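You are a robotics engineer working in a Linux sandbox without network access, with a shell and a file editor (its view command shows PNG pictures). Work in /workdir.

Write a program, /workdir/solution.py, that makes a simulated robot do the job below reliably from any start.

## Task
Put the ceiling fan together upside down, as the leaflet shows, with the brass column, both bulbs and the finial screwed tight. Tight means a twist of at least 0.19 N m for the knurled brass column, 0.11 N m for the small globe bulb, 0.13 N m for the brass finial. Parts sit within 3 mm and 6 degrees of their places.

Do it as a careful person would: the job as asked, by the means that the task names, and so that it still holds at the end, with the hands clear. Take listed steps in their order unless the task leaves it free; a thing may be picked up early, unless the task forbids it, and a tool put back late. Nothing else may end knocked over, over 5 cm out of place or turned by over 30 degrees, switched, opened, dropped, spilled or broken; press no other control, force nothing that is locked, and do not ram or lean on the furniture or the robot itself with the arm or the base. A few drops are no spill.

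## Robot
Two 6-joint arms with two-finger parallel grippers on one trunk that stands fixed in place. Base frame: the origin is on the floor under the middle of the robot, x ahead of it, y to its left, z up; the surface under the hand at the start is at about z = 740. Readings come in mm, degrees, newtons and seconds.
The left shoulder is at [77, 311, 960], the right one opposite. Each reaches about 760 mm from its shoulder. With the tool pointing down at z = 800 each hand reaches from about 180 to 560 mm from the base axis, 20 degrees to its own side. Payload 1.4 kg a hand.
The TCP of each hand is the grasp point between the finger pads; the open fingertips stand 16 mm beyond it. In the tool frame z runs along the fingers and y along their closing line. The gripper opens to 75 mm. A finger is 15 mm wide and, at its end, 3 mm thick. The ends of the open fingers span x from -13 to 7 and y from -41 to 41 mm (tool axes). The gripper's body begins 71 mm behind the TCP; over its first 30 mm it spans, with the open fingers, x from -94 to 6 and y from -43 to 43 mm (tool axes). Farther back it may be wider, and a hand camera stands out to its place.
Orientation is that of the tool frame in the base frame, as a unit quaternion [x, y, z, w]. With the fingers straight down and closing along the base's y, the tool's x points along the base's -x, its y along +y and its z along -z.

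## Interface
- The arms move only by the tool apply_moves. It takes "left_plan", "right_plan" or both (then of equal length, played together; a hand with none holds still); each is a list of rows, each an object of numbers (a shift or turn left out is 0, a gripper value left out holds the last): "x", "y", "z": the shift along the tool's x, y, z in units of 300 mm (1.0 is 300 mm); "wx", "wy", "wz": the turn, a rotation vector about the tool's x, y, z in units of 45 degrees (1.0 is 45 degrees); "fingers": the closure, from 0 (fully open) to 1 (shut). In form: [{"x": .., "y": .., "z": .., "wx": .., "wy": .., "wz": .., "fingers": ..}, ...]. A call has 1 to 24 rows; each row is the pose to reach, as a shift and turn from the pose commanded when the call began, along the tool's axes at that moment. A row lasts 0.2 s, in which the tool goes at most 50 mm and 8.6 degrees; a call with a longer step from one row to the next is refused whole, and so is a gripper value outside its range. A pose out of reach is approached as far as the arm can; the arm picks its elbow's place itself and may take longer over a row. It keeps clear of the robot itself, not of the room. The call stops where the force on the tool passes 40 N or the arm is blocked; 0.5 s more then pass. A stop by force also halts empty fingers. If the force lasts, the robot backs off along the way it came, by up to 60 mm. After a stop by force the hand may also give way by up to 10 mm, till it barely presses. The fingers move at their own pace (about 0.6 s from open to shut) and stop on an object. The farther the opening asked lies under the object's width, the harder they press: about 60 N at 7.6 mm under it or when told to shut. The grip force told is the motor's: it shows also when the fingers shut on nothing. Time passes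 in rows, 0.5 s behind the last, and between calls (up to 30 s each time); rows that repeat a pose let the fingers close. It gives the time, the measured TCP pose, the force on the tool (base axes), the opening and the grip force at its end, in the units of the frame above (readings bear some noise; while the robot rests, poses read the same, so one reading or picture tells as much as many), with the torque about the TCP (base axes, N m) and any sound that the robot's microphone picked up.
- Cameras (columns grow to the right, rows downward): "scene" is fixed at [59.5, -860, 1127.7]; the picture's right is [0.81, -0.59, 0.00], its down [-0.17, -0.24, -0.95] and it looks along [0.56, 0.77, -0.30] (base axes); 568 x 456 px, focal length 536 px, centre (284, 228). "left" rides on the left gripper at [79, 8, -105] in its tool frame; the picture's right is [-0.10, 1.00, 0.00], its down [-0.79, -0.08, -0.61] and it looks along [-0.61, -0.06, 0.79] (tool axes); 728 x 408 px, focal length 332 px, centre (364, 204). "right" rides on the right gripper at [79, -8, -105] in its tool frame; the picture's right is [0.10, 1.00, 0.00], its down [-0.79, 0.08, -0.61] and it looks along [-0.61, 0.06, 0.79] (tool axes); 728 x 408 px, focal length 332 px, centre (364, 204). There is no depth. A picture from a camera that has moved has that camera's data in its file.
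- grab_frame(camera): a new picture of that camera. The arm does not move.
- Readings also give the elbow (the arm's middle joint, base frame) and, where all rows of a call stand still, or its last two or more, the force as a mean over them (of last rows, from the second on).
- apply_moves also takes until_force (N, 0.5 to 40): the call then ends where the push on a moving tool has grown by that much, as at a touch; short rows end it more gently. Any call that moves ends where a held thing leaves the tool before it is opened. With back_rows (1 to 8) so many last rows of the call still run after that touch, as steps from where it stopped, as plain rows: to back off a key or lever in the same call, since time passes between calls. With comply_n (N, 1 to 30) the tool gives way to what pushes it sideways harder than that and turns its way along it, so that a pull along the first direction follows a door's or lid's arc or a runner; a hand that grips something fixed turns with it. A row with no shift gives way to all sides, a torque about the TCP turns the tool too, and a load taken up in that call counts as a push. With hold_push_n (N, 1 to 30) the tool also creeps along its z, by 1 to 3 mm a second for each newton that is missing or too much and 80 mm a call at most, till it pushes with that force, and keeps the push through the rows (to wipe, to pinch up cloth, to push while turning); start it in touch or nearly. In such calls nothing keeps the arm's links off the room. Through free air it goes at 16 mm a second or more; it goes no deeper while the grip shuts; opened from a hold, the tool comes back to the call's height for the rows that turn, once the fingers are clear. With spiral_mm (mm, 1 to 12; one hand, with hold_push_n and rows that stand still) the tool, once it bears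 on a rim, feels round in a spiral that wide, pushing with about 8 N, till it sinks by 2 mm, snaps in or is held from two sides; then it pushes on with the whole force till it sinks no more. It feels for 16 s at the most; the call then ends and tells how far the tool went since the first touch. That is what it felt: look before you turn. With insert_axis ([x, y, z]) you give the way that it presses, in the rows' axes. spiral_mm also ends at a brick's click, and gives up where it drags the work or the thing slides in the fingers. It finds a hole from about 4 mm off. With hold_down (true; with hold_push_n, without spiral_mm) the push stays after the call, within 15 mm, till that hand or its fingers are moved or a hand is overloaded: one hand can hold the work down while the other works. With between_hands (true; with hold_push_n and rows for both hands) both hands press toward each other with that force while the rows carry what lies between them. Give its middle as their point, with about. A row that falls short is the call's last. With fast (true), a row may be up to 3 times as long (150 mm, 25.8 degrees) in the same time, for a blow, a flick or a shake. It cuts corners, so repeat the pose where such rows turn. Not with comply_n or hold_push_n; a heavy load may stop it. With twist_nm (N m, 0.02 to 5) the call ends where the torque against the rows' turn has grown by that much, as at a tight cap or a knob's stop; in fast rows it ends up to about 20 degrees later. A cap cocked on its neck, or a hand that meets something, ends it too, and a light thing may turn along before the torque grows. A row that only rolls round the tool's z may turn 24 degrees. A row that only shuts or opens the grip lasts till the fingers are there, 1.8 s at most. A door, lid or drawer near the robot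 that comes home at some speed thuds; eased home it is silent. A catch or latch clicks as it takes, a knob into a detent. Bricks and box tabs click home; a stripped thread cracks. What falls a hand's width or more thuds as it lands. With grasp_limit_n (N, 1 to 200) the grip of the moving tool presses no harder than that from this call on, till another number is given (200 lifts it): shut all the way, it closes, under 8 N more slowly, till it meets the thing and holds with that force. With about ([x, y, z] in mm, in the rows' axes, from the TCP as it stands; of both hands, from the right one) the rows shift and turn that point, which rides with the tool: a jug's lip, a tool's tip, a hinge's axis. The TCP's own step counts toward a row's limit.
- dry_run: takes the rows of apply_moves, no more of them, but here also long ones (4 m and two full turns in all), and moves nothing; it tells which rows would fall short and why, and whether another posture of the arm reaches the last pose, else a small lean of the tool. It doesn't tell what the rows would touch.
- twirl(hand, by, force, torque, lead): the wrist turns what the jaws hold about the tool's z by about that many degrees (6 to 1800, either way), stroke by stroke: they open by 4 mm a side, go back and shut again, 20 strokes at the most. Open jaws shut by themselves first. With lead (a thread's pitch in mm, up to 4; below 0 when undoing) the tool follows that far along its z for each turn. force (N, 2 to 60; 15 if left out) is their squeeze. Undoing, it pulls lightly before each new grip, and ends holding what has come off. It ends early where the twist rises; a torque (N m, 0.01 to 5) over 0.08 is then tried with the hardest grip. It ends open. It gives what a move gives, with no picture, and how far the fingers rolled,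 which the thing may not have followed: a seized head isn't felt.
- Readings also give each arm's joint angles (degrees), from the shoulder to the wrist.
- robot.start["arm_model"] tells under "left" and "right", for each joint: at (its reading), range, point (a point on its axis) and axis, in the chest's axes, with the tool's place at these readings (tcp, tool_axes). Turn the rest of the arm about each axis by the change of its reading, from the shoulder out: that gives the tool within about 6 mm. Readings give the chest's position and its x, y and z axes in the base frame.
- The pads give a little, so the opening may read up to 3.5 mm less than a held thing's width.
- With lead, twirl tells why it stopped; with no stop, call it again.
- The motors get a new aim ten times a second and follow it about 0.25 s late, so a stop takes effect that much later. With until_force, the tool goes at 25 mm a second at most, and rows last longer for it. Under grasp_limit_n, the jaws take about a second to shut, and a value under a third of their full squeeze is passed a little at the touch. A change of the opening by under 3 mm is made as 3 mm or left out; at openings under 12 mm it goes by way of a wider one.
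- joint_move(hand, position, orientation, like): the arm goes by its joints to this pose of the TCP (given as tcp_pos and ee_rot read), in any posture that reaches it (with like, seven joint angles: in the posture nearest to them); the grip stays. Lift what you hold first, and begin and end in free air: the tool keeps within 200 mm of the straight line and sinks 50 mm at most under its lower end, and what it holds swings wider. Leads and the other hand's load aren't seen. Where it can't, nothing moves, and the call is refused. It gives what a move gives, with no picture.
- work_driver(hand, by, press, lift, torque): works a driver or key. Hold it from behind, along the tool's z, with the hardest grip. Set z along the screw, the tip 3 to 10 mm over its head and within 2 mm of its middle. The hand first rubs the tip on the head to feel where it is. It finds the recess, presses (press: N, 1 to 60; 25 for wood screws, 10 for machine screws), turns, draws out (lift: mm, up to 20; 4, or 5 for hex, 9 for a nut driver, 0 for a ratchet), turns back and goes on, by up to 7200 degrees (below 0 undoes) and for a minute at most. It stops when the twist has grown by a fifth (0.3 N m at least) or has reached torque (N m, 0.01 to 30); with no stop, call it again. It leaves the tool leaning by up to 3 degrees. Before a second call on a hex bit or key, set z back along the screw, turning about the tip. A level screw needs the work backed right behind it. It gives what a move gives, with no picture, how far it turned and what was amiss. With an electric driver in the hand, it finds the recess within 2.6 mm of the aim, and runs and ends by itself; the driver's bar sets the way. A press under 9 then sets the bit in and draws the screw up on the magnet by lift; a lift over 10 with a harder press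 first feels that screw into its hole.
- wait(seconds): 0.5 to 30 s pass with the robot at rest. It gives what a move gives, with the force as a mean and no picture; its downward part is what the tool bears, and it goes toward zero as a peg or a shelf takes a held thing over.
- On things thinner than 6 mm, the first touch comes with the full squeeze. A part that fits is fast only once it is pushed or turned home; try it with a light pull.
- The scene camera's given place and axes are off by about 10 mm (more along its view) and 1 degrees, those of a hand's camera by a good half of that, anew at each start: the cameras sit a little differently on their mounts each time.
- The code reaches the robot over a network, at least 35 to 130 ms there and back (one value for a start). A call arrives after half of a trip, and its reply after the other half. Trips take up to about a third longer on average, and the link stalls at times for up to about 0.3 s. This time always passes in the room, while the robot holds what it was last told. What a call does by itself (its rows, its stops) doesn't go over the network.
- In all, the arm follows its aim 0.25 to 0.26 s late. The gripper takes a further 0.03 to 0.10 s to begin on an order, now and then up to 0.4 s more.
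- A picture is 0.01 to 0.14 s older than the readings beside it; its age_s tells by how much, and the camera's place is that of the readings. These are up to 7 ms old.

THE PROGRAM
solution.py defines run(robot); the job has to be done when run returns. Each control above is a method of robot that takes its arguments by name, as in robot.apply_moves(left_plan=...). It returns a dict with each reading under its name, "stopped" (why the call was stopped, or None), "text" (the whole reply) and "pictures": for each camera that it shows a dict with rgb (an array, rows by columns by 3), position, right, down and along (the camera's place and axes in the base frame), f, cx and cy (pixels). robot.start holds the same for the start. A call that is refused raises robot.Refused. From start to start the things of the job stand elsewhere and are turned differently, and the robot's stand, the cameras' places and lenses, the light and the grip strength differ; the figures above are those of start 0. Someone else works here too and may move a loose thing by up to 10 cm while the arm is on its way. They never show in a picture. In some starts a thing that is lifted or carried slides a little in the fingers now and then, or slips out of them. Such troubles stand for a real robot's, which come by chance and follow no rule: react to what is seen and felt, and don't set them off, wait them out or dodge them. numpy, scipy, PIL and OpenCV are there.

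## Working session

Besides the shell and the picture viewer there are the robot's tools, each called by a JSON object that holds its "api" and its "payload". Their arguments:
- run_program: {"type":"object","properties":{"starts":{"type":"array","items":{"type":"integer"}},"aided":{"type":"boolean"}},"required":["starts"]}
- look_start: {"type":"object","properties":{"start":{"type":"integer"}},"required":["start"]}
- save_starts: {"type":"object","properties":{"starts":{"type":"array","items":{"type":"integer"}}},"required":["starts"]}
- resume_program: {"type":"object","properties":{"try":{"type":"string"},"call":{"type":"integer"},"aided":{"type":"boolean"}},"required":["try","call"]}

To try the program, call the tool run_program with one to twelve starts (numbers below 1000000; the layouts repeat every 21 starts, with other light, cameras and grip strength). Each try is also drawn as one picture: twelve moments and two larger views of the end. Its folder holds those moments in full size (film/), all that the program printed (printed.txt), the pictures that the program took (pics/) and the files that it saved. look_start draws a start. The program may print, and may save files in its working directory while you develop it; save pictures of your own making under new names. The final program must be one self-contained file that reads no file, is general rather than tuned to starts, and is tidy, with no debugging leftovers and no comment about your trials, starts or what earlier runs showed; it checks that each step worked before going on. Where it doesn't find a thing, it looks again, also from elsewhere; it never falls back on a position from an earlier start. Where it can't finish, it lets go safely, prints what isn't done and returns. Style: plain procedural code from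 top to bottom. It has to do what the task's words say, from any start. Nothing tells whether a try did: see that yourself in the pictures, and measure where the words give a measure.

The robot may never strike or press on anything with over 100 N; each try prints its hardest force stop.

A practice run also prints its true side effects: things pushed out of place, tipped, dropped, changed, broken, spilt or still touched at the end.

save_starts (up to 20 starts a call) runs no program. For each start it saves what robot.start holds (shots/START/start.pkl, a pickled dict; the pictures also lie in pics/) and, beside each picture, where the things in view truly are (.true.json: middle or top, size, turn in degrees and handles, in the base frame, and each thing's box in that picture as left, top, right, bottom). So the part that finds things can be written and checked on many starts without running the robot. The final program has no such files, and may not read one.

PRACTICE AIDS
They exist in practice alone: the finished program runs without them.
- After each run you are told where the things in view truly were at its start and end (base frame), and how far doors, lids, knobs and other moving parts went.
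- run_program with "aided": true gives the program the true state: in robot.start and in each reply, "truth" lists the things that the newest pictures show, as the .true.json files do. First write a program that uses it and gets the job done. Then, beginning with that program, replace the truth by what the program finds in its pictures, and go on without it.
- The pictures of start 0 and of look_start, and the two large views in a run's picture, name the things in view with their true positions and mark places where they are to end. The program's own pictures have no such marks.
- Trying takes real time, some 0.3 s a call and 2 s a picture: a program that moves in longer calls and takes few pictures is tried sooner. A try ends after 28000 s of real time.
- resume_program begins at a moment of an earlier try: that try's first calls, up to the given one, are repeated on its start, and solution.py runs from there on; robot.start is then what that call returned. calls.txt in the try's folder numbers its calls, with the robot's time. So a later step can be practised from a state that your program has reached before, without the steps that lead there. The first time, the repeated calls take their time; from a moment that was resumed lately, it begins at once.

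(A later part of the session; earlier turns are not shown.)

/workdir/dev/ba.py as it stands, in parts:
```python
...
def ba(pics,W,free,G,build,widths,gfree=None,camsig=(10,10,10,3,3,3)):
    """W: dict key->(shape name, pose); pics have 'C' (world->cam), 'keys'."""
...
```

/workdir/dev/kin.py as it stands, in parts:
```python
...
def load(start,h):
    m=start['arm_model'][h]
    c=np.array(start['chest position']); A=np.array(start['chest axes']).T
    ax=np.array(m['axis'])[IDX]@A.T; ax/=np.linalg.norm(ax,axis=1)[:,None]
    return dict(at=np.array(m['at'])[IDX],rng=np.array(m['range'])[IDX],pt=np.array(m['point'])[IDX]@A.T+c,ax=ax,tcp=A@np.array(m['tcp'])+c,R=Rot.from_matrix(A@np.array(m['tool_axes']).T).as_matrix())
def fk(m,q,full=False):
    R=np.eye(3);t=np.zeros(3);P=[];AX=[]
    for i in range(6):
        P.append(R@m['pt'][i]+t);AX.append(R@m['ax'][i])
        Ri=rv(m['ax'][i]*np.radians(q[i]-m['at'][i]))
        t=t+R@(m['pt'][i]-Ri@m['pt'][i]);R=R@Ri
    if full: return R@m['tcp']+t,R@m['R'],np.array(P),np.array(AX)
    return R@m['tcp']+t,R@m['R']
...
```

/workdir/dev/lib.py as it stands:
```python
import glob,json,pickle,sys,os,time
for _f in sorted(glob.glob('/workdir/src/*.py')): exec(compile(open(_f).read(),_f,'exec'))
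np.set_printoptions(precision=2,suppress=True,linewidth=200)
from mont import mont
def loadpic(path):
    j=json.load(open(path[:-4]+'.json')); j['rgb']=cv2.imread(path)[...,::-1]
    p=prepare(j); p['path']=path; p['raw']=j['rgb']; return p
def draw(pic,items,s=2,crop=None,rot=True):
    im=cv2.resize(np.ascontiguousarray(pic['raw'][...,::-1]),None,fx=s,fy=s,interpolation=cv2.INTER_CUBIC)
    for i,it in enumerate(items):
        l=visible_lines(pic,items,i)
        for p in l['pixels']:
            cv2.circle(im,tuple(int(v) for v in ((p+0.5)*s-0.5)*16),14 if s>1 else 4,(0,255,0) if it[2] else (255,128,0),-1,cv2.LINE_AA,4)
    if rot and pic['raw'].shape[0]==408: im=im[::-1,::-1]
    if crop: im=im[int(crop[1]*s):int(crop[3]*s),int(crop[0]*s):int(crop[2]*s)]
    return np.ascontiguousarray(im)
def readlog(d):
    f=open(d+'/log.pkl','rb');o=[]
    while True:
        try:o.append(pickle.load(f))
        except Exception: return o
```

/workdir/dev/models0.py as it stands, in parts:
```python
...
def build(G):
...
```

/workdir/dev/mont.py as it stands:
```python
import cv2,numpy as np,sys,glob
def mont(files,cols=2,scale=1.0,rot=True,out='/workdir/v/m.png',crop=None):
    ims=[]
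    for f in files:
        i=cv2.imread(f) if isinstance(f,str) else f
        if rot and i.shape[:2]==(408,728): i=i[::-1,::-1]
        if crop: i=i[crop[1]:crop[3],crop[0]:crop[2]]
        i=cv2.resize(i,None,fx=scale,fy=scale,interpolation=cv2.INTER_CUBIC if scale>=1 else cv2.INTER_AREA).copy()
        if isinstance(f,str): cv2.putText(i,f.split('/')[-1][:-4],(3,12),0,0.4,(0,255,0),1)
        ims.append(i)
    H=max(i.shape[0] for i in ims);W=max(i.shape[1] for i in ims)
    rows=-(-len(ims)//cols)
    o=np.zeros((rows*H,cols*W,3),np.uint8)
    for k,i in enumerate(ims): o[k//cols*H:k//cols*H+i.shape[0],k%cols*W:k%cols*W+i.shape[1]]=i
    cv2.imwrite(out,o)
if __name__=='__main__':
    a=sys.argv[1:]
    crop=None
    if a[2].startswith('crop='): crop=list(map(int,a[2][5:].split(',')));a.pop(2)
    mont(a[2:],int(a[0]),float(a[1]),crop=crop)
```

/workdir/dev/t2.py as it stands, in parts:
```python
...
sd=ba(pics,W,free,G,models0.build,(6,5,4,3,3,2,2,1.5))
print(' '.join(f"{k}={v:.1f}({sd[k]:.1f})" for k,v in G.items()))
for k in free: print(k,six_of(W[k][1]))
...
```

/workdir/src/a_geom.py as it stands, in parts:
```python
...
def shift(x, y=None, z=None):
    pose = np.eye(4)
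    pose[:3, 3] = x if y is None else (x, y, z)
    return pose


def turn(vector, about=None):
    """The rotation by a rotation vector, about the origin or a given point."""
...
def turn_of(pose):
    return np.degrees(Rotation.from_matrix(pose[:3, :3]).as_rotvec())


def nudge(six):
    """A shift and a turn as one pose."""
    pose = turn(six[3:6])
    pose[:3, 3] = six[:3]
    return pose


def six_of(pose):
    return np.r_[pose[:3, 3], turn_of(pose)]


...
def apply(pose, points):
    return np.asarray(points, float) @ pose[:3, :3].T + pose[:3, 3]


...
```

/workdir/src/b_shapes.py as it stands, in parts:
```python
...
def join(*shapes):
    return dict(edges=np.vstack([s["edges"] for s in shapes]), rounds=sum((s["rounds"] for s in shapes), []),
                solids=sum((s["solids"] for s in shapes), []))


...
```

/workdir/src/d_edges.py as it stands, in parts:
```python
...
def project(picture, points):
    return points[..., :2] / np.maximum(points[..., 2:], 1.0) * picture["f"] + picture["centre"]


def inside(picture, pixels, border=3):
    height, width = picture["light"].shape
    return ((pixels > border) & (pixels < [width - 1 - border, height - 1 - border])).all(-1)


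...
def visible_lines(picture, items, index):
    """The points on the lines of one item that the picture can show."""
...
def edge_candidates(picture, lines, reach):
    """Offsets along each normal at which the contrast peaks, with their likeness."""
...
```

View /workdir/v/m.png

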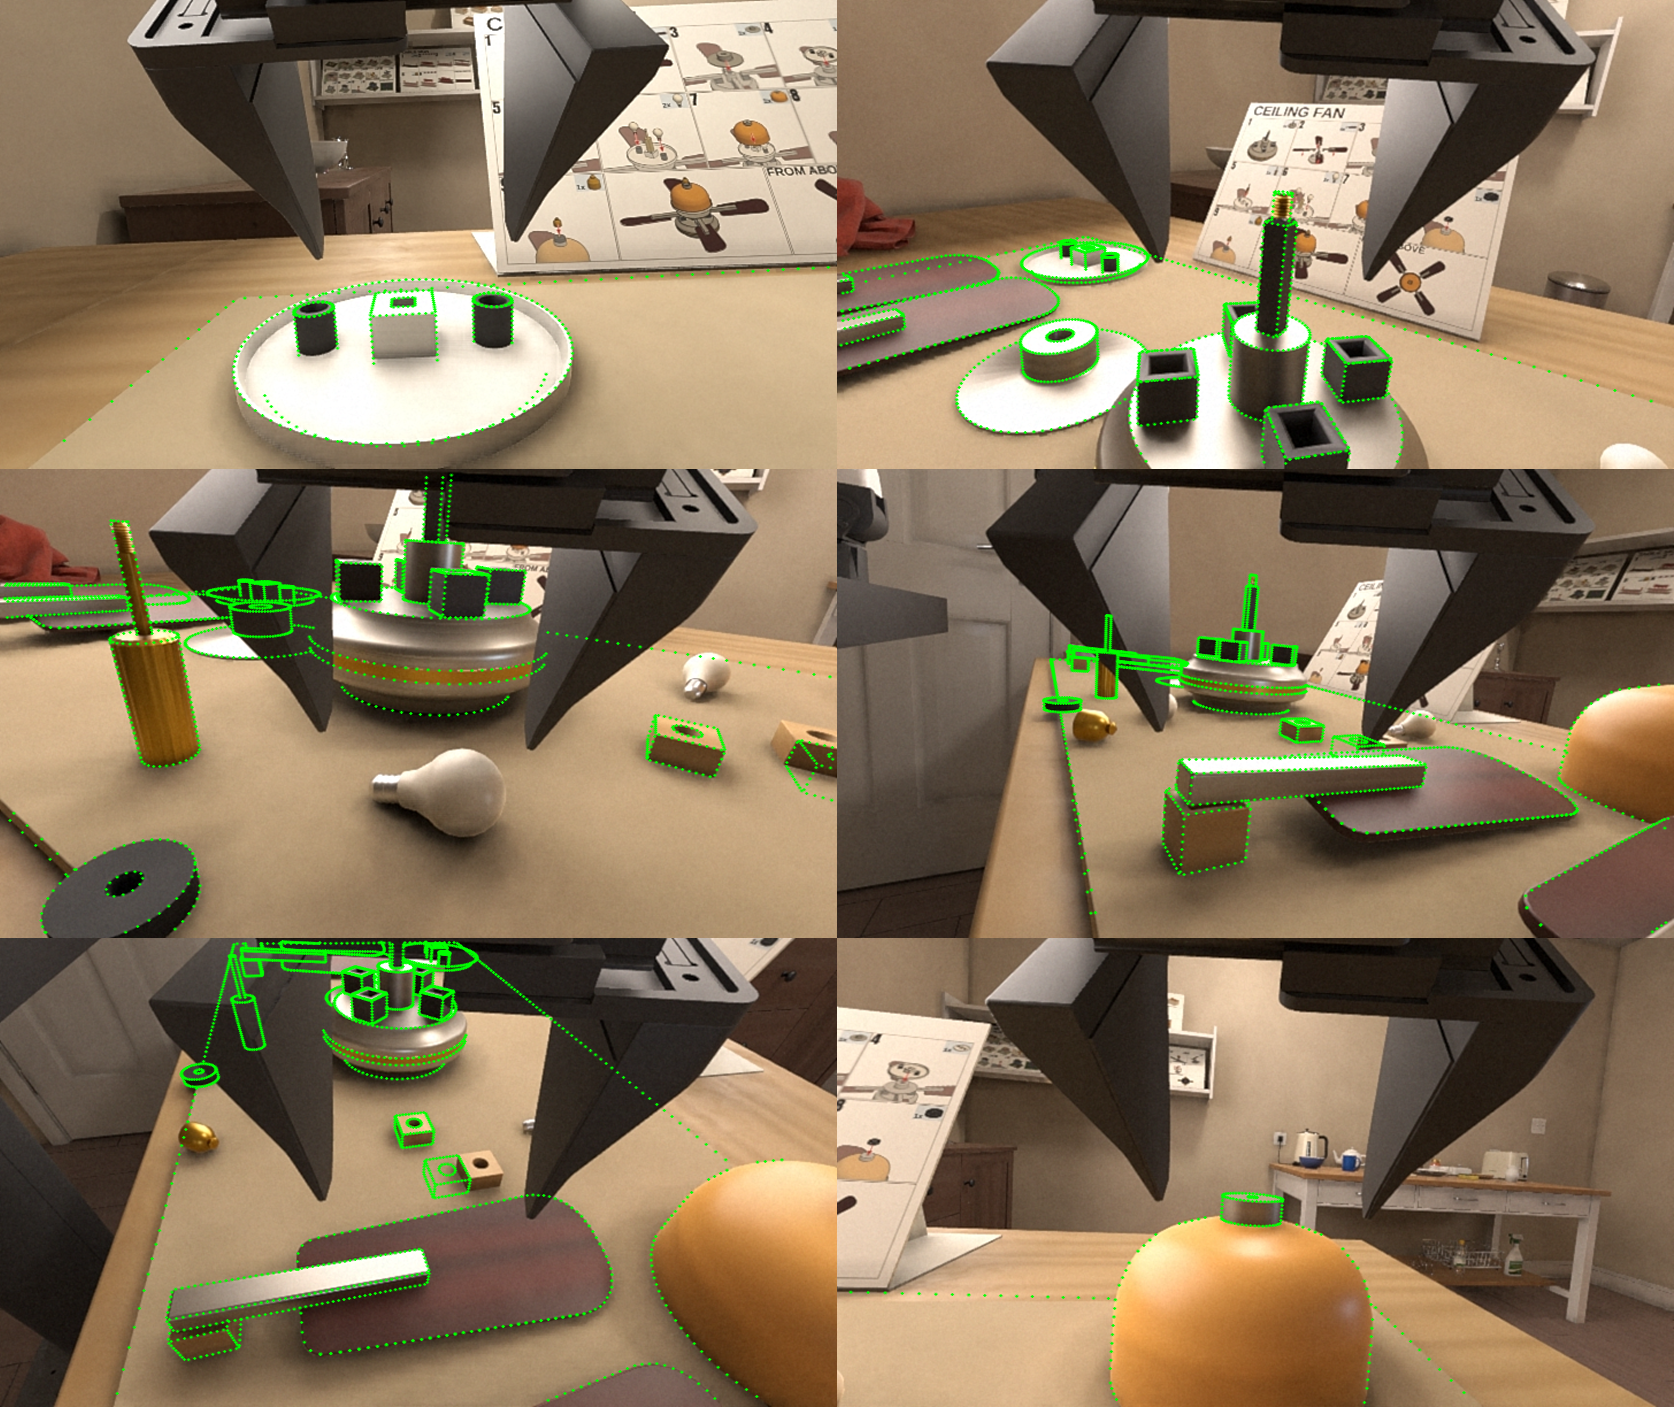

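```bash
cd /workdir/dev; cat > t3.py <<'EOF'
from ba import *
G,W,free,P=pickle.load(open('ba1.pkl','rb'))
pics=[]
for q in P:
    p=loadpic(q['path']);p.update(q);pics.append(p)
G.update(b2x=0,b2y=-245,blt=4.5,blz=0,blp=10,mouth_l=10.7,mouth_w=9.3,pan_r0=82,pan_f=3,ls_ri=7,knob_hole=4,cov_r1=27,cov_z1=13,sp_top=160)
S=models0.build(G)
def lying(name,c,tilt,half,run):
    ps=[p for p in pics if p['run']==run]; best=[]
    ps=[p for p in ps if 60<apply(p['C'],c)[2]<260 and inside(p,project(p,apply(p['C'],c)),30)]
    for a in range(0,360,10):
        T=shift(c)@turn(Z*a)@turn(Y*tilt)@shift(0,0,-half);sc=0
        for p in ps:
            L=visible_lines(p,[(S[name],p['C']@T,1)],0)
            if len(L['points']): off,lk=edge_candidates(p,L,3); sc+=(L['weights']*lk.max(1)).sum()
        best.append((sc,a,T))
    b=max(best,key=lambda t:t[0]);print(name,c,b[:2],len(ps));return b[2]
for key,name,c,tilt,half,run in (('b9','bulb',[426,-131,761],74,27,9),('b7','bulb',[449,-233,761],74,27,7),('f9','finial',[363,-205,761],90,14.5,9),('f7','finial',[493,-292,761],90,14.5,7)):
    W[key]=(name,lying(name,np.array(c,float),tilt,half,run));free[key]=[2,2,2,5,5,.01]
    for p in pics:
        if p['run']==run:p['keys']=p['keys']+[key]
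ba(pics,W,free,G,models0.build,(3,2),gfree=['b2x','b2y','cap_r','cap_z','globe_z','neck_r','neck_z','fin_z1','fin_z2','fin_r2'])
sd=ba(pics,W,free,G,models0.build,(1.2,1,1,.8,.8))
print(' '.join(f"{k}={v:.1f}" for k,v in G.items()))
for k in free: print(k,W[k][1][:3,3],W[k][1][:3,2],apply(W[k][1],[0,0,27 if k[0]=='b' else 14.5]))
pickle.dump((G,W,free,[{k:p[k] for k in ('path','C','keys','mask','run','hand','score')} for p in pics]),open('ba2.pkl','wb'))
S=models0.build(G)
g={p['path'].split('/')[-1][:3]:p for p in pics if p['run']==9}
dr=lambda n,s,c:draw(g[n],[(S[W[k][0]],g[n]['C']@W[k][1],1) for k in g[n]['keys']],s,c)
mont([dr('036',4,(300,220,450,340)),dr('047',4,(290,240,440,360)),dr('016',4,(230,288,380,408)),dr('016',4,(280,160,430,280)),dr('132',2,(180,168,480,408)),dr('120',2,(220,168,520,408))],3,0.9,rot=False)
EOF
time python3 t3.py
```

```text
bulb [ 426. -131.  761.] (np.float64(251.14681139167737), 280) 10
bulb [ 449. -233.  761.] (np.float64(213.4083478738342), 130) 8
finial [ 363. -205.  761.] (np.float64(212.75372778262286), 320) 6
finial [ 493. -292.  761.] (np.float64(305.52127219851656), 320) 12
width 3 match 0.7200216306955488
width 2 match 0.6723502678331138
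width 1.2 match 0.6198094301546901
width 1 match 0.597851482832304
width 1 match 0.5988935864190306
width 0.8 match 0.5698012083830231
width 0.8 match 0.5705065059254519
plate_r=70.1 plate_z=61.9 band_r=86.2 band0=29.0 band1=36.7 base_r=66.5 collar_r=20.0 collar_z=100.6 sock_in=38.3 sock_out=65.7 sock_w=12.7 sock_z=85.5 mouth_l=9.2 mouth_w=7.8 hole_l=8.0 hole_w=6.0 sp_w=5.9 sp_z=157.6 sp_top=160.0 stud_r=4.4 cov_r=67.9 cov_e=2.8 cov_r1=28.4 cov_z1=10.8 cov_hr=27.0 cov_hole=9.5 pan_r=83.4 pan_ri=81.0 pan_rz=11.2 pan_r0=83.2 pan_f=3.0 hub_w=16.2 hub_z=25.9 hub_hole=6.1 ls_x=47.1 ls_r=10.2 ls_z=24.9 ls_ri=7.4 col_r=12.0 col_z=56.0 rod_r=2.7 wash_hole=4.1 knob_r=18.8 knob_z=89.9 knob_hole=3.2 sh0=77.8 sh1=77.9 sh2=77.3 sh3=70.8 sh4=57.2 sh5=31.1 st_x=-200.3 st_l=13.9 st_w=12.5 st_z=24.4 b1x=-40.1 b1y=-170.0 b2x=-0.1 b2y=-235.0 b_w=14.8 b_z=15.8 b_r=6.6 bar0=-9.6 bar1=126.6 bar_w=8.7 bar_z=12.3 bl0=52.6 bl1=257.1 blw0=34.4 blw1=44.6 blr0=10.7 blr1=34.6 blt=3.8 blp=11.6 blz=-0.9 stud_z=171.9 col_top=100.9 cov_top=33.8 sh_top=104.1 wash_r=17.0 wash_z=8.8 fin_r=11.8 globe_r=16.0 hub_l=15.9 fin_z1=14.8 fin_z2=22.6 fin_r2=4.5 fin_hole=4.2 cap_r=5.3 cap_z=11.0 globe_z=38.6 neck_r=6.9 neck_z=18.3
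p400 [383.46 399.5  774.28] [0.05 0.01 1.  ] [384.17 399.67 788.77]
p275 [383.49 274.91 774.64] [0.05 0.01 1.  ] [384.22 275.12 789.12]
p-375 [ 383.16 -375.2   774.87] [0.05 0.02 1.  ] [ 383.9  -374.95  789.34]
p-500 [ 383.21 -500.19  774.78] [0.05 0.02 1.  ] [ 383.93 -499.89  789.26]
w9 [342.84 -78.11 749.01] [ 0. -0.  1.] [342.84 -78.11 763.51]
w7 [346.82  53.2  749.  ] [-0.  0.  1.] [346.82  53.2  763.5 ]
b9 [ 422.14 -105.1   753.92] [ 0.14 -0.95  0.27] [ 425.84 -130.86  761.11]
b7 [ 465.9  -252.15  754.09] [-0.65  0.71  0.26] [ 448.38 -232.89  761.24]
f9 [ 351.68 -196.37  761.  ] [ 0.78 -0.62 -0.  ] [ 363.   -205.43  760.93]
f7 [ 480.87 -283.6   761.12] [ 0.82 -0.58  0.  ] [ 492.72 -291.96  761.17]
real	0m40.309s
user	0m39.330s
sys	0m1.371s
```

View /workdir/v/m.png

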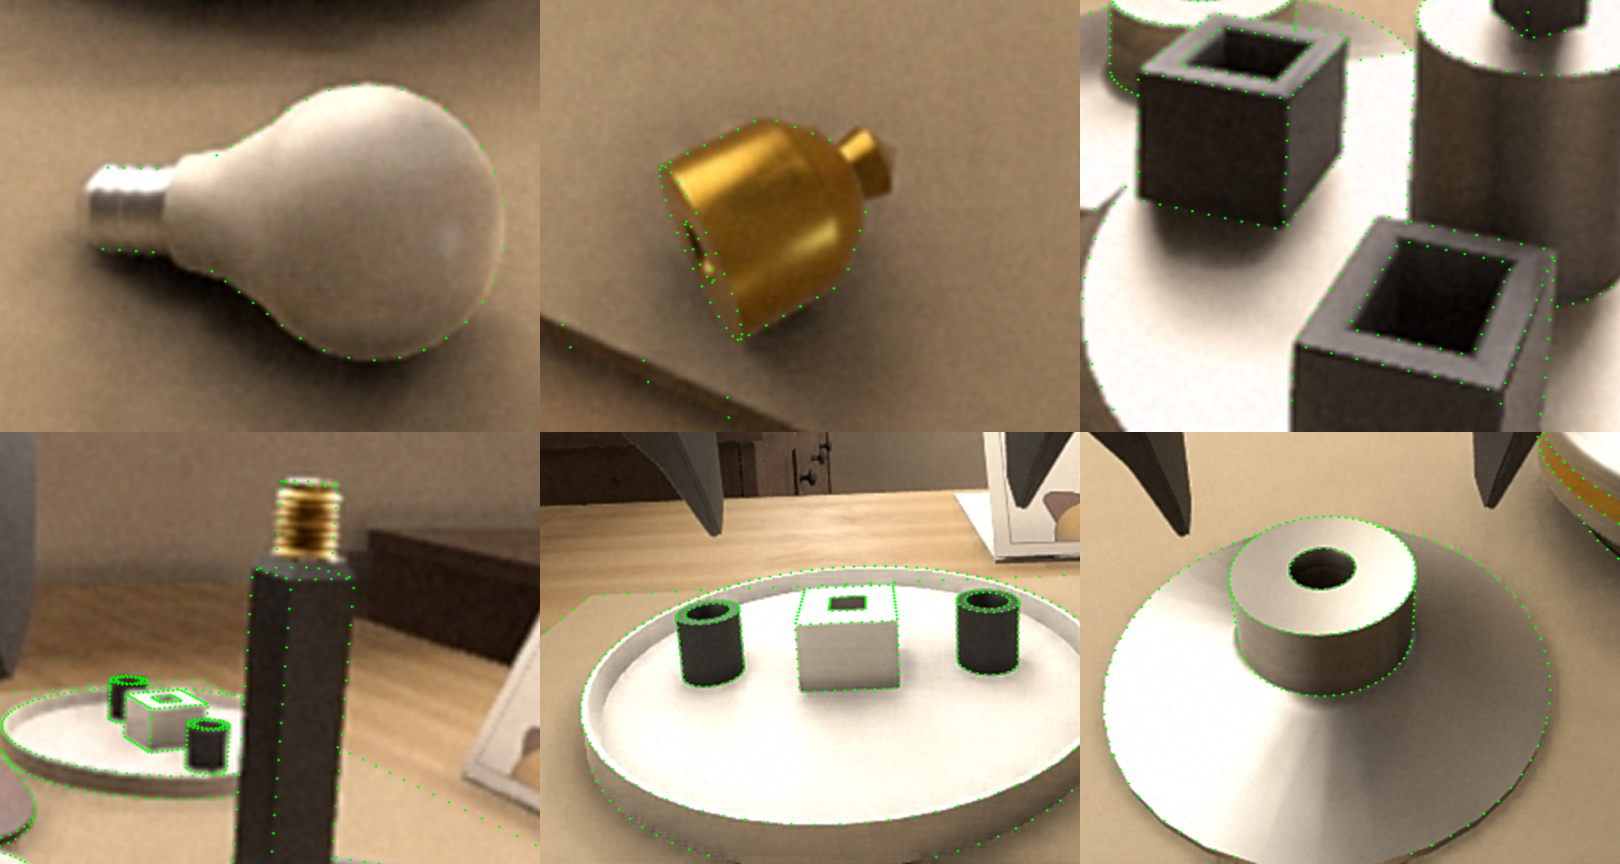

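```bash
cd /workdir/dev; cat > t4.py <<'EOF'
from lib import *
import kin
from scipy.optimize import least_squares
G,W,free,P=pickle.load(open('ba2.pkl','rb'))
def mount0(h):
    s=1 if h=='left' else -1
    T=np.eye(4);T[:3]=np.c_[[-.1*s,1,0],[-.79,-.08*s,-.61],[-.61,-.06*s,.79],[79,8*s,-105]];T[:3,:3]=Rotation.from_matrix(T[:3,:3]).as_matrix();return T
D={}
for run in (9,7):
    log=readlog(f'/workdir/runs/007_start{run}')
    for h in ('right','left'):
        m=kin.load(log[0][2],h); data=[]
        for p in P:
            if p['run']==run and p['hand']==h and p['score'][0]>150:
                n=int(p['path'].split('/')[-1][:3]); r=log[max(n-1,0)][2]
                Tr=shift(r[h+'_tcp_pos']);Tr[:3,:3]=Rotation.from_quat(r[h+'_ee_rot']).as_matrix()
                q=np.array(r[h+'_joint angles'])[kin.IDX]
                data.append((n,q,Tr,inv(p['C']),loadpic(p['path'])['given']))
        D[run,h]=(m,data)
        if run==9 and h=='right':
            for n,q,Tr,Tc,Tg in data[::2]:
                print(n,q.round(),'world err',(Tc[:3,3]-Tg[:3,3]).round(1),'rot cam',turn_of(inv(Tg)@Tc).round(1), 'mount', six_of(inv(mount0(h))@inv(Tr)@Tg).round(1))
        def torque(q):
            pp,RR,Pj,AX=kin.fk(m,q,True)
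            com=[(Pj[1]+Pj[2])/2,(Pj[2]+Pj[3])/2,Pj[4],pp+RR@[-44,0,-110]];mass=[1.5,1.0,0.8,0.8];first=[1,2,3,5]
            return np.array([sum(ms*9.81e-3*np.cross(c-Pj[j],-Z)@AX[j] for c,ms,f in zip(com,mass,first) if f>=j) for j in range(6)])
        def FK(q):
            p,R=kin.fk(m,q);T=shift(p);T[:3,:3]=R;return T
        for mode in ('mount','off','off+flex','off+flex+base'):
            def res(x):
                o=[]
                for n,q,Tr,Tc,Tg in data:
                    dq=(x[6:12] if 'off' in mode else 0)+(x[12:18]*torque(q) if 'flex' in mode else 0)
                    T=FK(q+dq)@inv(FK(q))@Tr@mount0(h)@nudge(x[:6])
                    if 'base' in mode: T=nudge(x[18:24])@T
                    e=six_of(inv(T)@Tc);o.append(e*[1,1,1,4,4,4])
                return np.r_[np.ravel(o),x/np.r_[5,5,5,1,1,1,[2]*6,[1]*6,3,3,3,1,1,1]*.5]
            s=least_squares(res,np.zeros(24),loss='soft_l1');e=res(s.x)[:-24].reshape(-1,6)/[1,1,1,4,4,4]
            print(run,h,len(data),mode,'rms',np.sqrt((e**2).mean(0)),'x',s.x[:{'mount':6,'off':12,'off+flex':18}.get(mode,24)].round(1))
pickle.dump(D,open('arm1.pkl','wb'))
EOF
time python3 t4.py
```

```text
Traceback (most recent call last):
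  File "/workdir/dev/t4.py", line 16, in <module>
    Tr=shift(r[h+'_tcp_pos']);Tr[:3,:3]=Rotation.from_quat(r[h+'_ee_rot']).as_matrix()
             ~^^^^^^^^^^^^^^
KeyError: 'right_tcp_pos'

real	0m0.620s
user	0m0.689s
sys	0m0.093s
```

```bash
cd /workdir/dev; sed -i "s/n=int(p\['path'\].split('\/')\[-1\]\[:3\]); r=log\[max(n-1,0)\]\[2\]/n=int(p['path'].split('\/')[-1][:3]); gp=loadpic(p['path'])['given'][:3,3]; k=[i for i,l in enumerate(log) if h in l[2].get('pictures',{}) and np.abs(l[2]['pictures'][h]['position']-gp).max()<.01][0]; r=log[max(k-1,0)][2]/" t4.py; python3 t4.py; python3 -c "
from lib import *
log=readlog('/workdir/runs/007_start9'); print([(i,l[0],l[2].get('refused')) for i,l in enumerate(log) if 'refused' in l[2]][:30])"
```

```text
0 [-39.   5.  97.  78.  90. -38.] world err [-5.2  3.  -1.3] rot cam [-0.8 -1.3 -0.5] mount [-0.3 -0.9 -0.6  0.   0.   0.2]
9 [26. 32. 85. 26. 90. -0.] world err [-7.3  5.7 -0.7] rot cam [-0.7 -0.8 -0.7] mount [ 0.1 -0.2 -0.8  0.  -0.   0.2]
16 [ 17.  33.  85.  26.  65. -28.] world err [-6.6  0.9  0.4] rot cam [ 0.1 -1.3 -1.1] mount [ 0.6 -0.2 -1.2 -0.   0.   0.2]
36 [ 25.  27. 118.   6.  89.  -1.] world err [-6.4  4.9  0.1] rot cam [-0.9 -0.8 -0.7] mount [-0.1 -0.6 -1.1  0.   0.1  0.2]
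43 [ 30.  31. 108.  27. 116.  62.] world err [-0.6  5.6 -0.1] rot cam [-1.1 -0.3  1.1] mount [-0.5 -0.  -0.7  0.1 -0.1  0.1]
50 [ 17.  12. 140.  -0.  90.   0.] world err [-5.6  4.4  0.4] rot cam [-1.1 -1.2 -0.5] mount [ 0.  -0.5 -0.8 -0.1 -0.   0.2]
57 [ 24.  16. 130.  20. 116.  63.] world err [-0.4  5.4  0.3] rot cam [-1.1 -0.2  1.3] mount [-0.9 -0.1 -0.   0.1 -0.   0.1]
64 [ 38. -11. 143.  19.  90.   1.] world err [-6.3  3.2 -0.6] rot cam [-0.9 -1.4 -0.7] mount [ 0.3 -0.7 -1.2 -0.1  0.   0.3]
72 [-12.  23. 119.  19.  91.   0.] world err [-3.3  6.7  0.2] rot cam [-1.  -0.9 -0.2] mount [-0.5 -0.9 -0.9  0.1 -0.1  0.1]
79 [-11.  26. 111.  39. 109.  81.] world err [2.  2.3 1.9] rot cam [-0.2  0.5  1.7] mount [-0.8  0.3  0.2  0.  -0.1 -0. ]
86 [  6.  26. 116.  35. 134.  87.] world err [3.2 4.  1.2] rot cam [-0.1 -0.3  2. ] mount [-0.9 -0.2  0.3 -0.  -0.1  0. ]
93 [-8. 42. 69. 67. 99. 81.] world err [2.6 2.7 1.4] rot cam [-0.5  0.5  1.3] mount [-0.3  0.4  0.1  0.  -0.1  0.1]
100 [ 23.  44.  72.  76. 132. 107.] world err [4.  6.8 0.3] rot cam [-0.1 -0.   2.3] mount [-0.5  0.   0.4  0.  -0.   0.1]
9 right 25 mount rms [2.08 2.22 1.55 0.86 0.56 1.11] x [ 6.3 -0.8 -3.2 -0.7 -0.9 -0.4]
9 right 25 off rms [1.28 1.69 1.2  0.29 0.2  0.25] x [ 3.9  0.5 -3.3  0.4 -0.3 -0.2  0.3 -1.1  1.9 -2.3  0.7  0.7]
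9 right 25 off+flex rms [1.42 1.32 0.98 0.25 0.21 0.23] x [ 3.9 -1.1 -1.8  0.1 -0.3 -0.2  0.3 -2.1  1.6 -2.1  0.7  0.7  0.   0.1  0.   0.6  1.3  0. ]
9 right 25 off+flex+base rms [0.61 0.59 0.51 0.11 0.17 0.09] x [ 3.1 -0.7 -1.5  0.3 -0.1 -0.2 -1.1  0.1  0.6 -2.1  0.7  0.8  0.   0.   0.   0.6  1.4  0.   2.8 -0.4  0.4  0.  -0.9  1.4]
9 left 12 mount rms [1.97 1.93 1.55 0.35 0.34 0.71] x [ -8.1 -11.  -13.9  -1.6   1.4  -1.3]
9 left 12 off rms [2.59 1.76 1.5  0.24 0.27 0.28] x [ -3.4 -12.1 -15.7  -0.6   0.   -0.1   0.1  -0.5   0.8  -1.4   0.3   2. ]
9 left 12 off+flex rms [2.29 1.51 1.31 0.18 0.18 0.29] x [ -3.5 -13.  -13.8  -1.    0.2  -0.    0.1  -1.1   0.8  -1.5   0.1   1.9   0.    0.   -0.    0.7   3.2  -0. ]
9 left 12 off+flex+base rms [0.57 0.5  0.53 0.13 0.17 0.07] x [ -2.1  -8.5 -12.4  -0.5   0.2  -0.3  -0.9   0.5   0.   -1.8   0.1   1.9  -0.    0.   -0.    0.3   2.    0.    2.2   0.7  -1.2  -0.1  -0.9  -1. ]
7 right 25 mount rms [5.72 3.62 2.25 1.36 1.17 1.87] x [ 7.3  0.3 -7.2 -1.2  0.5  0.7]
7 right 25 off rms [5.09 2.69 2.15 0.28 0.75 0.24] x [ 6.4  1.4 -6.9  0.6  0.6 -0.2 -0.3 -2.1  3.3 -3.9 -0.9  0.5]
7 right 25 off+flex rms [5.08 2.22 2.07 0.3  0.74 0.22] x [ 6.3 -0.1 -5.5  0.4  0.7 -0.3 -0.3 -3.3  3.1 -3.7 -0.9  0.5  0.   0.1  0.   0.5  1.1 -0. ]
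7 right 25 off+flex+base rms [3.89 1.14 0.76 0.19 0.73 0.16] x [ 5.7  0.4 -4.2  0.6  0.6 -0.1 -0.6  0.3  0.3 -3.6 -0.9  0.5 -0.   0.   0.1  0.5  1.  -0.   0.7  0.5  3.3  0.1 -0.8  0.3]
7 left 12 mount rms [3.65 3.75 1.67 1.01 0.27 1.13] x [ 8.6  2.  -8.6  2.8 -1.4  2. ]
7 left 12 off rms [3.34 3.34 1.67 0.8  0.26 0.27] x [ 4.   5.2 -5.8  0.7 -0.4 -0.1  0.3  0.9 -0.8  2.   1.1 -2.1]
7 left 12 off+flex rms [3.42 3.25 1.61 0.8  0.22 0.27] x [ 3.9  4.5 -5.1  0.4 -0.3 -0.1  0.3  1.  -0.8  1.9  1.1 -2.1 -0.  -0.  -0.   0.5  1.3 -0. ]
7 left 12 off+flex+base rms [1.28 3.34 0.72 0.76 0.21 0.12] x [  4.3   4.6 -10.6   0.2  -0.5  -0.2  -2.8  -0.1   0.4   2.2   1.1  -2.2  -0.    0.1  -0.1   0.8   2.1  -0.    3.7  -3.4  -7.1  -0.1  -0.6  -2.9]
[]
```

```bash
cd /workdir/dev; cat > t5.py <<'EOF'
from lib import *
import kin
from scipy.optimize import least_squares
D=pickle.load(open('arm1.pkl','rb'))
def mount0(h):
    s=1 if h=='left' else -1
    T=np.eye(4);T[:3]=np.c_[[-.1*s,1,0],[-.79,-.08*s,-.61],[-.61,-.06*s,.79],[79,8*s,-105]];T[:3,:3]=Rotation.from_matrix(T[:3,:3]).as_matrix();return T
for (run,h),(m,data) in D.items():
    def torque(q):
        pp,RR,Pj,AX=kin.fk(m,q,True)
        com=[(Pj[1]+Pj[2])/2,(Pj[2]+Pj[3])/2,Pj[4],pp+RR@[-44,0,-110]];mass=[1.5,1.0,0.8,0.8];first=[1,2,3,5]
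        return np.array([sum(ms*9.81e-3*np.cross(c-Pj[j],-Z)@AX[j] for c,ms,f in zip(com,mass,first) if f>=j) for j in range(6)])
    def FK(q):
        p,R=kin.fk(m,q);T=shift(p);T[:3,:3]=R;return T
    tq=[torque(d[1]) for d in data]
    for mode in ('rot','rot+pos','rot+pos+flex'):
        def res(x):
            o=[]
            for (n,q,Tr,Tc,Tg),t in zip(data,tq):
                fl=(x[12:18]*t if 'flex' in mode else 0)
                T=FK(q+x[6:12]+fl)@inv(FK(q))@Tr
                T[:3,3]=(FK(q+x[18:24]*('pos' in mode)+(x[24:30]*t if 'flex' in mode else 0))@inv(FK(q))@Tr)[:3,3]
                T=T@mount0(h)@nudge(x[:6])
                e=six_of(inv(T)@Tc);o.append(e*[1,1,1,4,4,4])
            return np.r_[np.ravel(o),x/np.r_[5,5,5,1,1,1,[2]*6,[1]*6,[.5]*6,[.3]*6]*.5]
        s=least_squares(res,np.zeros(30),loss='soft_l1');e=res(s.x)[:-30].reshape(-1,6)/[1,1,1,4,4,4]
        print(run,h,mode,'mad',1.48*np.median(np.abs(e),0),'x',*s.x.reshape(-1,6).round(1))
    if run==7 and h=='right':
        for d,ee in zip(data,e): print(d[0],d[1].round(),ee.round(1))
EOF
time python3 t5.py
```

```text
9 right rot mad [1.28 1.17 1.22 0.22 0.16 0.26] x [ 4.5  1.4 -3.2  0.4 -0.2 -0.2] [ 0.2 -0.5 -0.5 -0.5  0.6  0.6] [0. 0. 0. 0. 0. 0.] [0. 0. 0. 0. 0. 0.] [0. 0. 0. 0. 0. 0.]
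9 right rot+pos mad [0.91 1.4  0.97 0.25 0.17 0.25] x [ 4.1  2.3 -3.8  0.4 -0.2 -0.2] [ 0.2 -0.5 -0.5 -0.5  0.7  0.6] [-0.  0. -0.  0.  0. -0.] [ 0.4 -0.3  0.8 -1.1  0.8  0. ] [0. 0. 0. 0. 0. 0.]
9 right rot+pos+flex mad [0.95 0.58 0.89 0.16 0.18 0.25] x [ 4.   0.9 -3.3  0.2 -0.2 -0.2] [ 0.2 -0.8 -0.8 -0.8  0.7  0.6] [0.  0.  0.1 0.7 0.8 0. ] [ 0.5 -1.1  1.1 -1.4  0.9  0. ] [0.  0.1 0.  0.2 0.2 0. ]
9 left rot mad [2.34 1.45 1.54 0.25 0.31 0.32] x [ -4.3  -8.3 -14.2  -0.4  -0.   -0.2] [ 0.  -0.4 -0.4 -0.4  0.4  1.9] [0. 0. 0. 0. 0. 0.] [0. 0. 0. 0. 0. 0.] [0. 0. 0. 0. 0. 0.]
9 left rot+pos mad [1.4  1.63 0.79 0.22 0.33 0.32] x [ -3.9  -7.6 -15.3  -0.4   0.   -0.2] [-0.  -0.5 -0.5 -0.5  0.3  1.9] [-0. -0. -0. -0. -0.  0.] [-0.1  0.1  0.2 -0.5 -0.6  0. ] [0. 0. 0. 0. 0. 0.]
9 left rot+pos+flex mad [1.44 1.28 0.71 0.16 0.24 0.34] x [ -4.5  -8.  -16.1  -0.7   0.4  -0. ] [ 0.1 -0.6 -0.6 -0.6  0.1  1.9] [ 0.   0.  -0.1  0.9  2.3 -0. ] [-0.2  0.2  0.  -0.3 -0.9  0. ] [ 0.  -0.   0.  -0.5  0.1 -0. ]
7 right rot mad [1.67 3.72 2.39 0.28 0.17 0.18] x [ 6.6  4.  -7.2  0.7  0.6 -0. ] [-0.4 -0.9 -0.9 -0.9 -0.9  0.2] [0. 0. 0. 0. 0. 0.] [0. 0. 0. 0. 0. 0.] [0. 0. 0. 0. 0. 0.]
7 right rot+pos mad [1.62 2.53 1.88 0.27 0.17 0.17] x [ 6.4  4.5 -7.8  0.7  0.6 -0.1] [-0.4 -0.9 -0.9 -0.9 -0.9  0.3] [ 0. -0. -0.  0.  0. -0.] [-0.2 -0.8  1.6 -2.  -0.6  0.1] [0. 0. 0. 0. 0. 0.]
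7 right rot+pos+flex mad [1.48 1.81 1.81 0.16 0.19 0.18] x [ 6.4  2.  -6.9  0.5  0.6 -0.1] [-0.4 -1.  -1.  -1.  -0.9  0.3] [-0.  -0.   0.   0.7  0.5 -0. ] [-0.2 -2.6  2.2 -2.3 -0.6  0. ] [-0.   0.1 -0.  -0.2  0.2  0. ]
0 [14. 10. 91. 79. 91. 13.] [ 1.7 -0.8  0.  -0.1 -0.1 -0. ]
6 [26. 56. 17. 86. 90.  0.] [ 5.3  2.8 -1.3 -0.1 -0.1 -0.2]
9 [26. 31. 86. 25. 90.  0.] [ 4.2  0.8 -0.7 -0.1  0.1 -0.2]
13 [ 38.  39.  71.  40. 125.  46.] [ 3.1  0.2 -4.9 -0.2  0.2 -0.2]
16 [ 17.  33.  84.  26.  65. -29.] [ 2.   2.2 -0.2  0.1 -0.4 -0.1]
32 [10. 49. 76. 57. 90. -0.] [ 0.9 -1.4  0.5  0.2 -0.1  0.1]
36 [ 10.  26. 121.   5.  90.  -0.] [ 0.6  0.1 -0.  -0.1 -0.   0. ]
39 [  5.  29. 110.  26.  64. -62.] [ 0.4  1.9  1.8  0.2  0.1 -0.2]
43 [ 15.  29. 110.  26. 116.  62.] [ 0.8  0.8 -0.   0.1 -0.2 -0. ]
46 [ 1. 58. 56. 64. 90.  1.] [ 0.  -1.3 -0.6  0.2 -0.2  0.1]
50 [  1.  32. 110.   9.  90.   0.] [-0.4  0.2 -0.1 -0.  -0.2  0.2]
53 [ -4.  36.  99.  31.  64. -61.] [ 0.3  1.1  0.5  0.   0.1 -0. ]
57 [  6.  36.  98.  31. 116.  61.] [-10.4  -3.1   2.4  -0.6   1.3  -0. ]
60 [ 51.  10. 123.  18.  91.   1.] [ 7.1  1.4  2.9  0.  -0.2 -0.5]
65 [-12.  58.  62.  75.  90.   0.] [-1.4 -2.4  3.1  0.  -0.   0. ]
69 [-12.  23. 119.  20.  91.   0.] [-1.7 -0.3  0.4  0.   0.1  0.3]
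72 [-14.  26. 111.  39.  71. -81.] [-0.8 -0.9 -0.1 -0.1  0.1  0. ]
76 [-11.  26. 111.  40. 109.  81.] [-1.   2.2  2.6  0.5  0.1  0.2]
79 [-30.  26. 116.  36.  46. -87.] [-0.9 -1.6 -1.6 -0.4  0.   0.1]
83 [  6.  26. 116.  35. 134.  87.] [-0.4 -0.1  1.2  0.5 -0.1  0.2]
86 [-11.  41.  70.  67.  81. -81.] [ 0.5 -0.3 -0.7 -0.   0.1  0.1]
90 [-8. 41. 69. 67. 99. 81.] [-1.6  2.8  1.3  0.4 -0.2  0. ]
93 [ -42.   44.   71.   75.   47. -107.] [-1.6 -3.5 -5.5 -0.4  0.2  0.1]
97 [ 23.  45.  71.  76. 133. 107.] [-0.5 -1.2 -1.9  0.  -0.   0.1]
104 [-12.  45.  79.  10.  90.   0.] [-19.6   0.2  -2.   -0.3   3.4  -0.4]
7 left rot mad [4.12 1.61 1.5  0.14 0.22 0.4 ] x [ 6.2 -2.8 -8.8  0.6 -0.3  0. ] [ 0.3  0.7  0.7  0.7  1.  -2. ] [0. 0. 0. 0. 0. 0.] [0. 0. 0. 0. 0. 0.] [0. 0. 0. 0. 0. 0.]
7 left rot+pos mad [5.26 1.3  1.03 0.12 0.23 0.37] x [ 6.5  2.8 -7.3  0.5 -0.4 -0. ] [ 0.3  0.8  0.8  0.8  1.1 -2. ] [ 0. -0. -0.  0.  0. -0.] [ 0.3  0.6 -0.4  1.2  0.9 -0. ] [0. 0. 0. 0. 0. 0.]
7 left rot+pos+flex mad [5.09 1.47 1.28 0.16 0.14 0.31] x [ 7.1  2.4 -7.9  0.3 -0.5 -0.1] [-0.   0.8  0.8  0.8  1.1 -2.3] [ 0.   0.1 -0.2  0.6  1.1 -0. ] [ 0.3  1.4 -0.3  1.2  0.9 -0.1] [-0.  -0.  -0.1  0.5  0.1 -0. ]
real	1m0.657s
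user	1m0.814s
sys	0m0.024s
```

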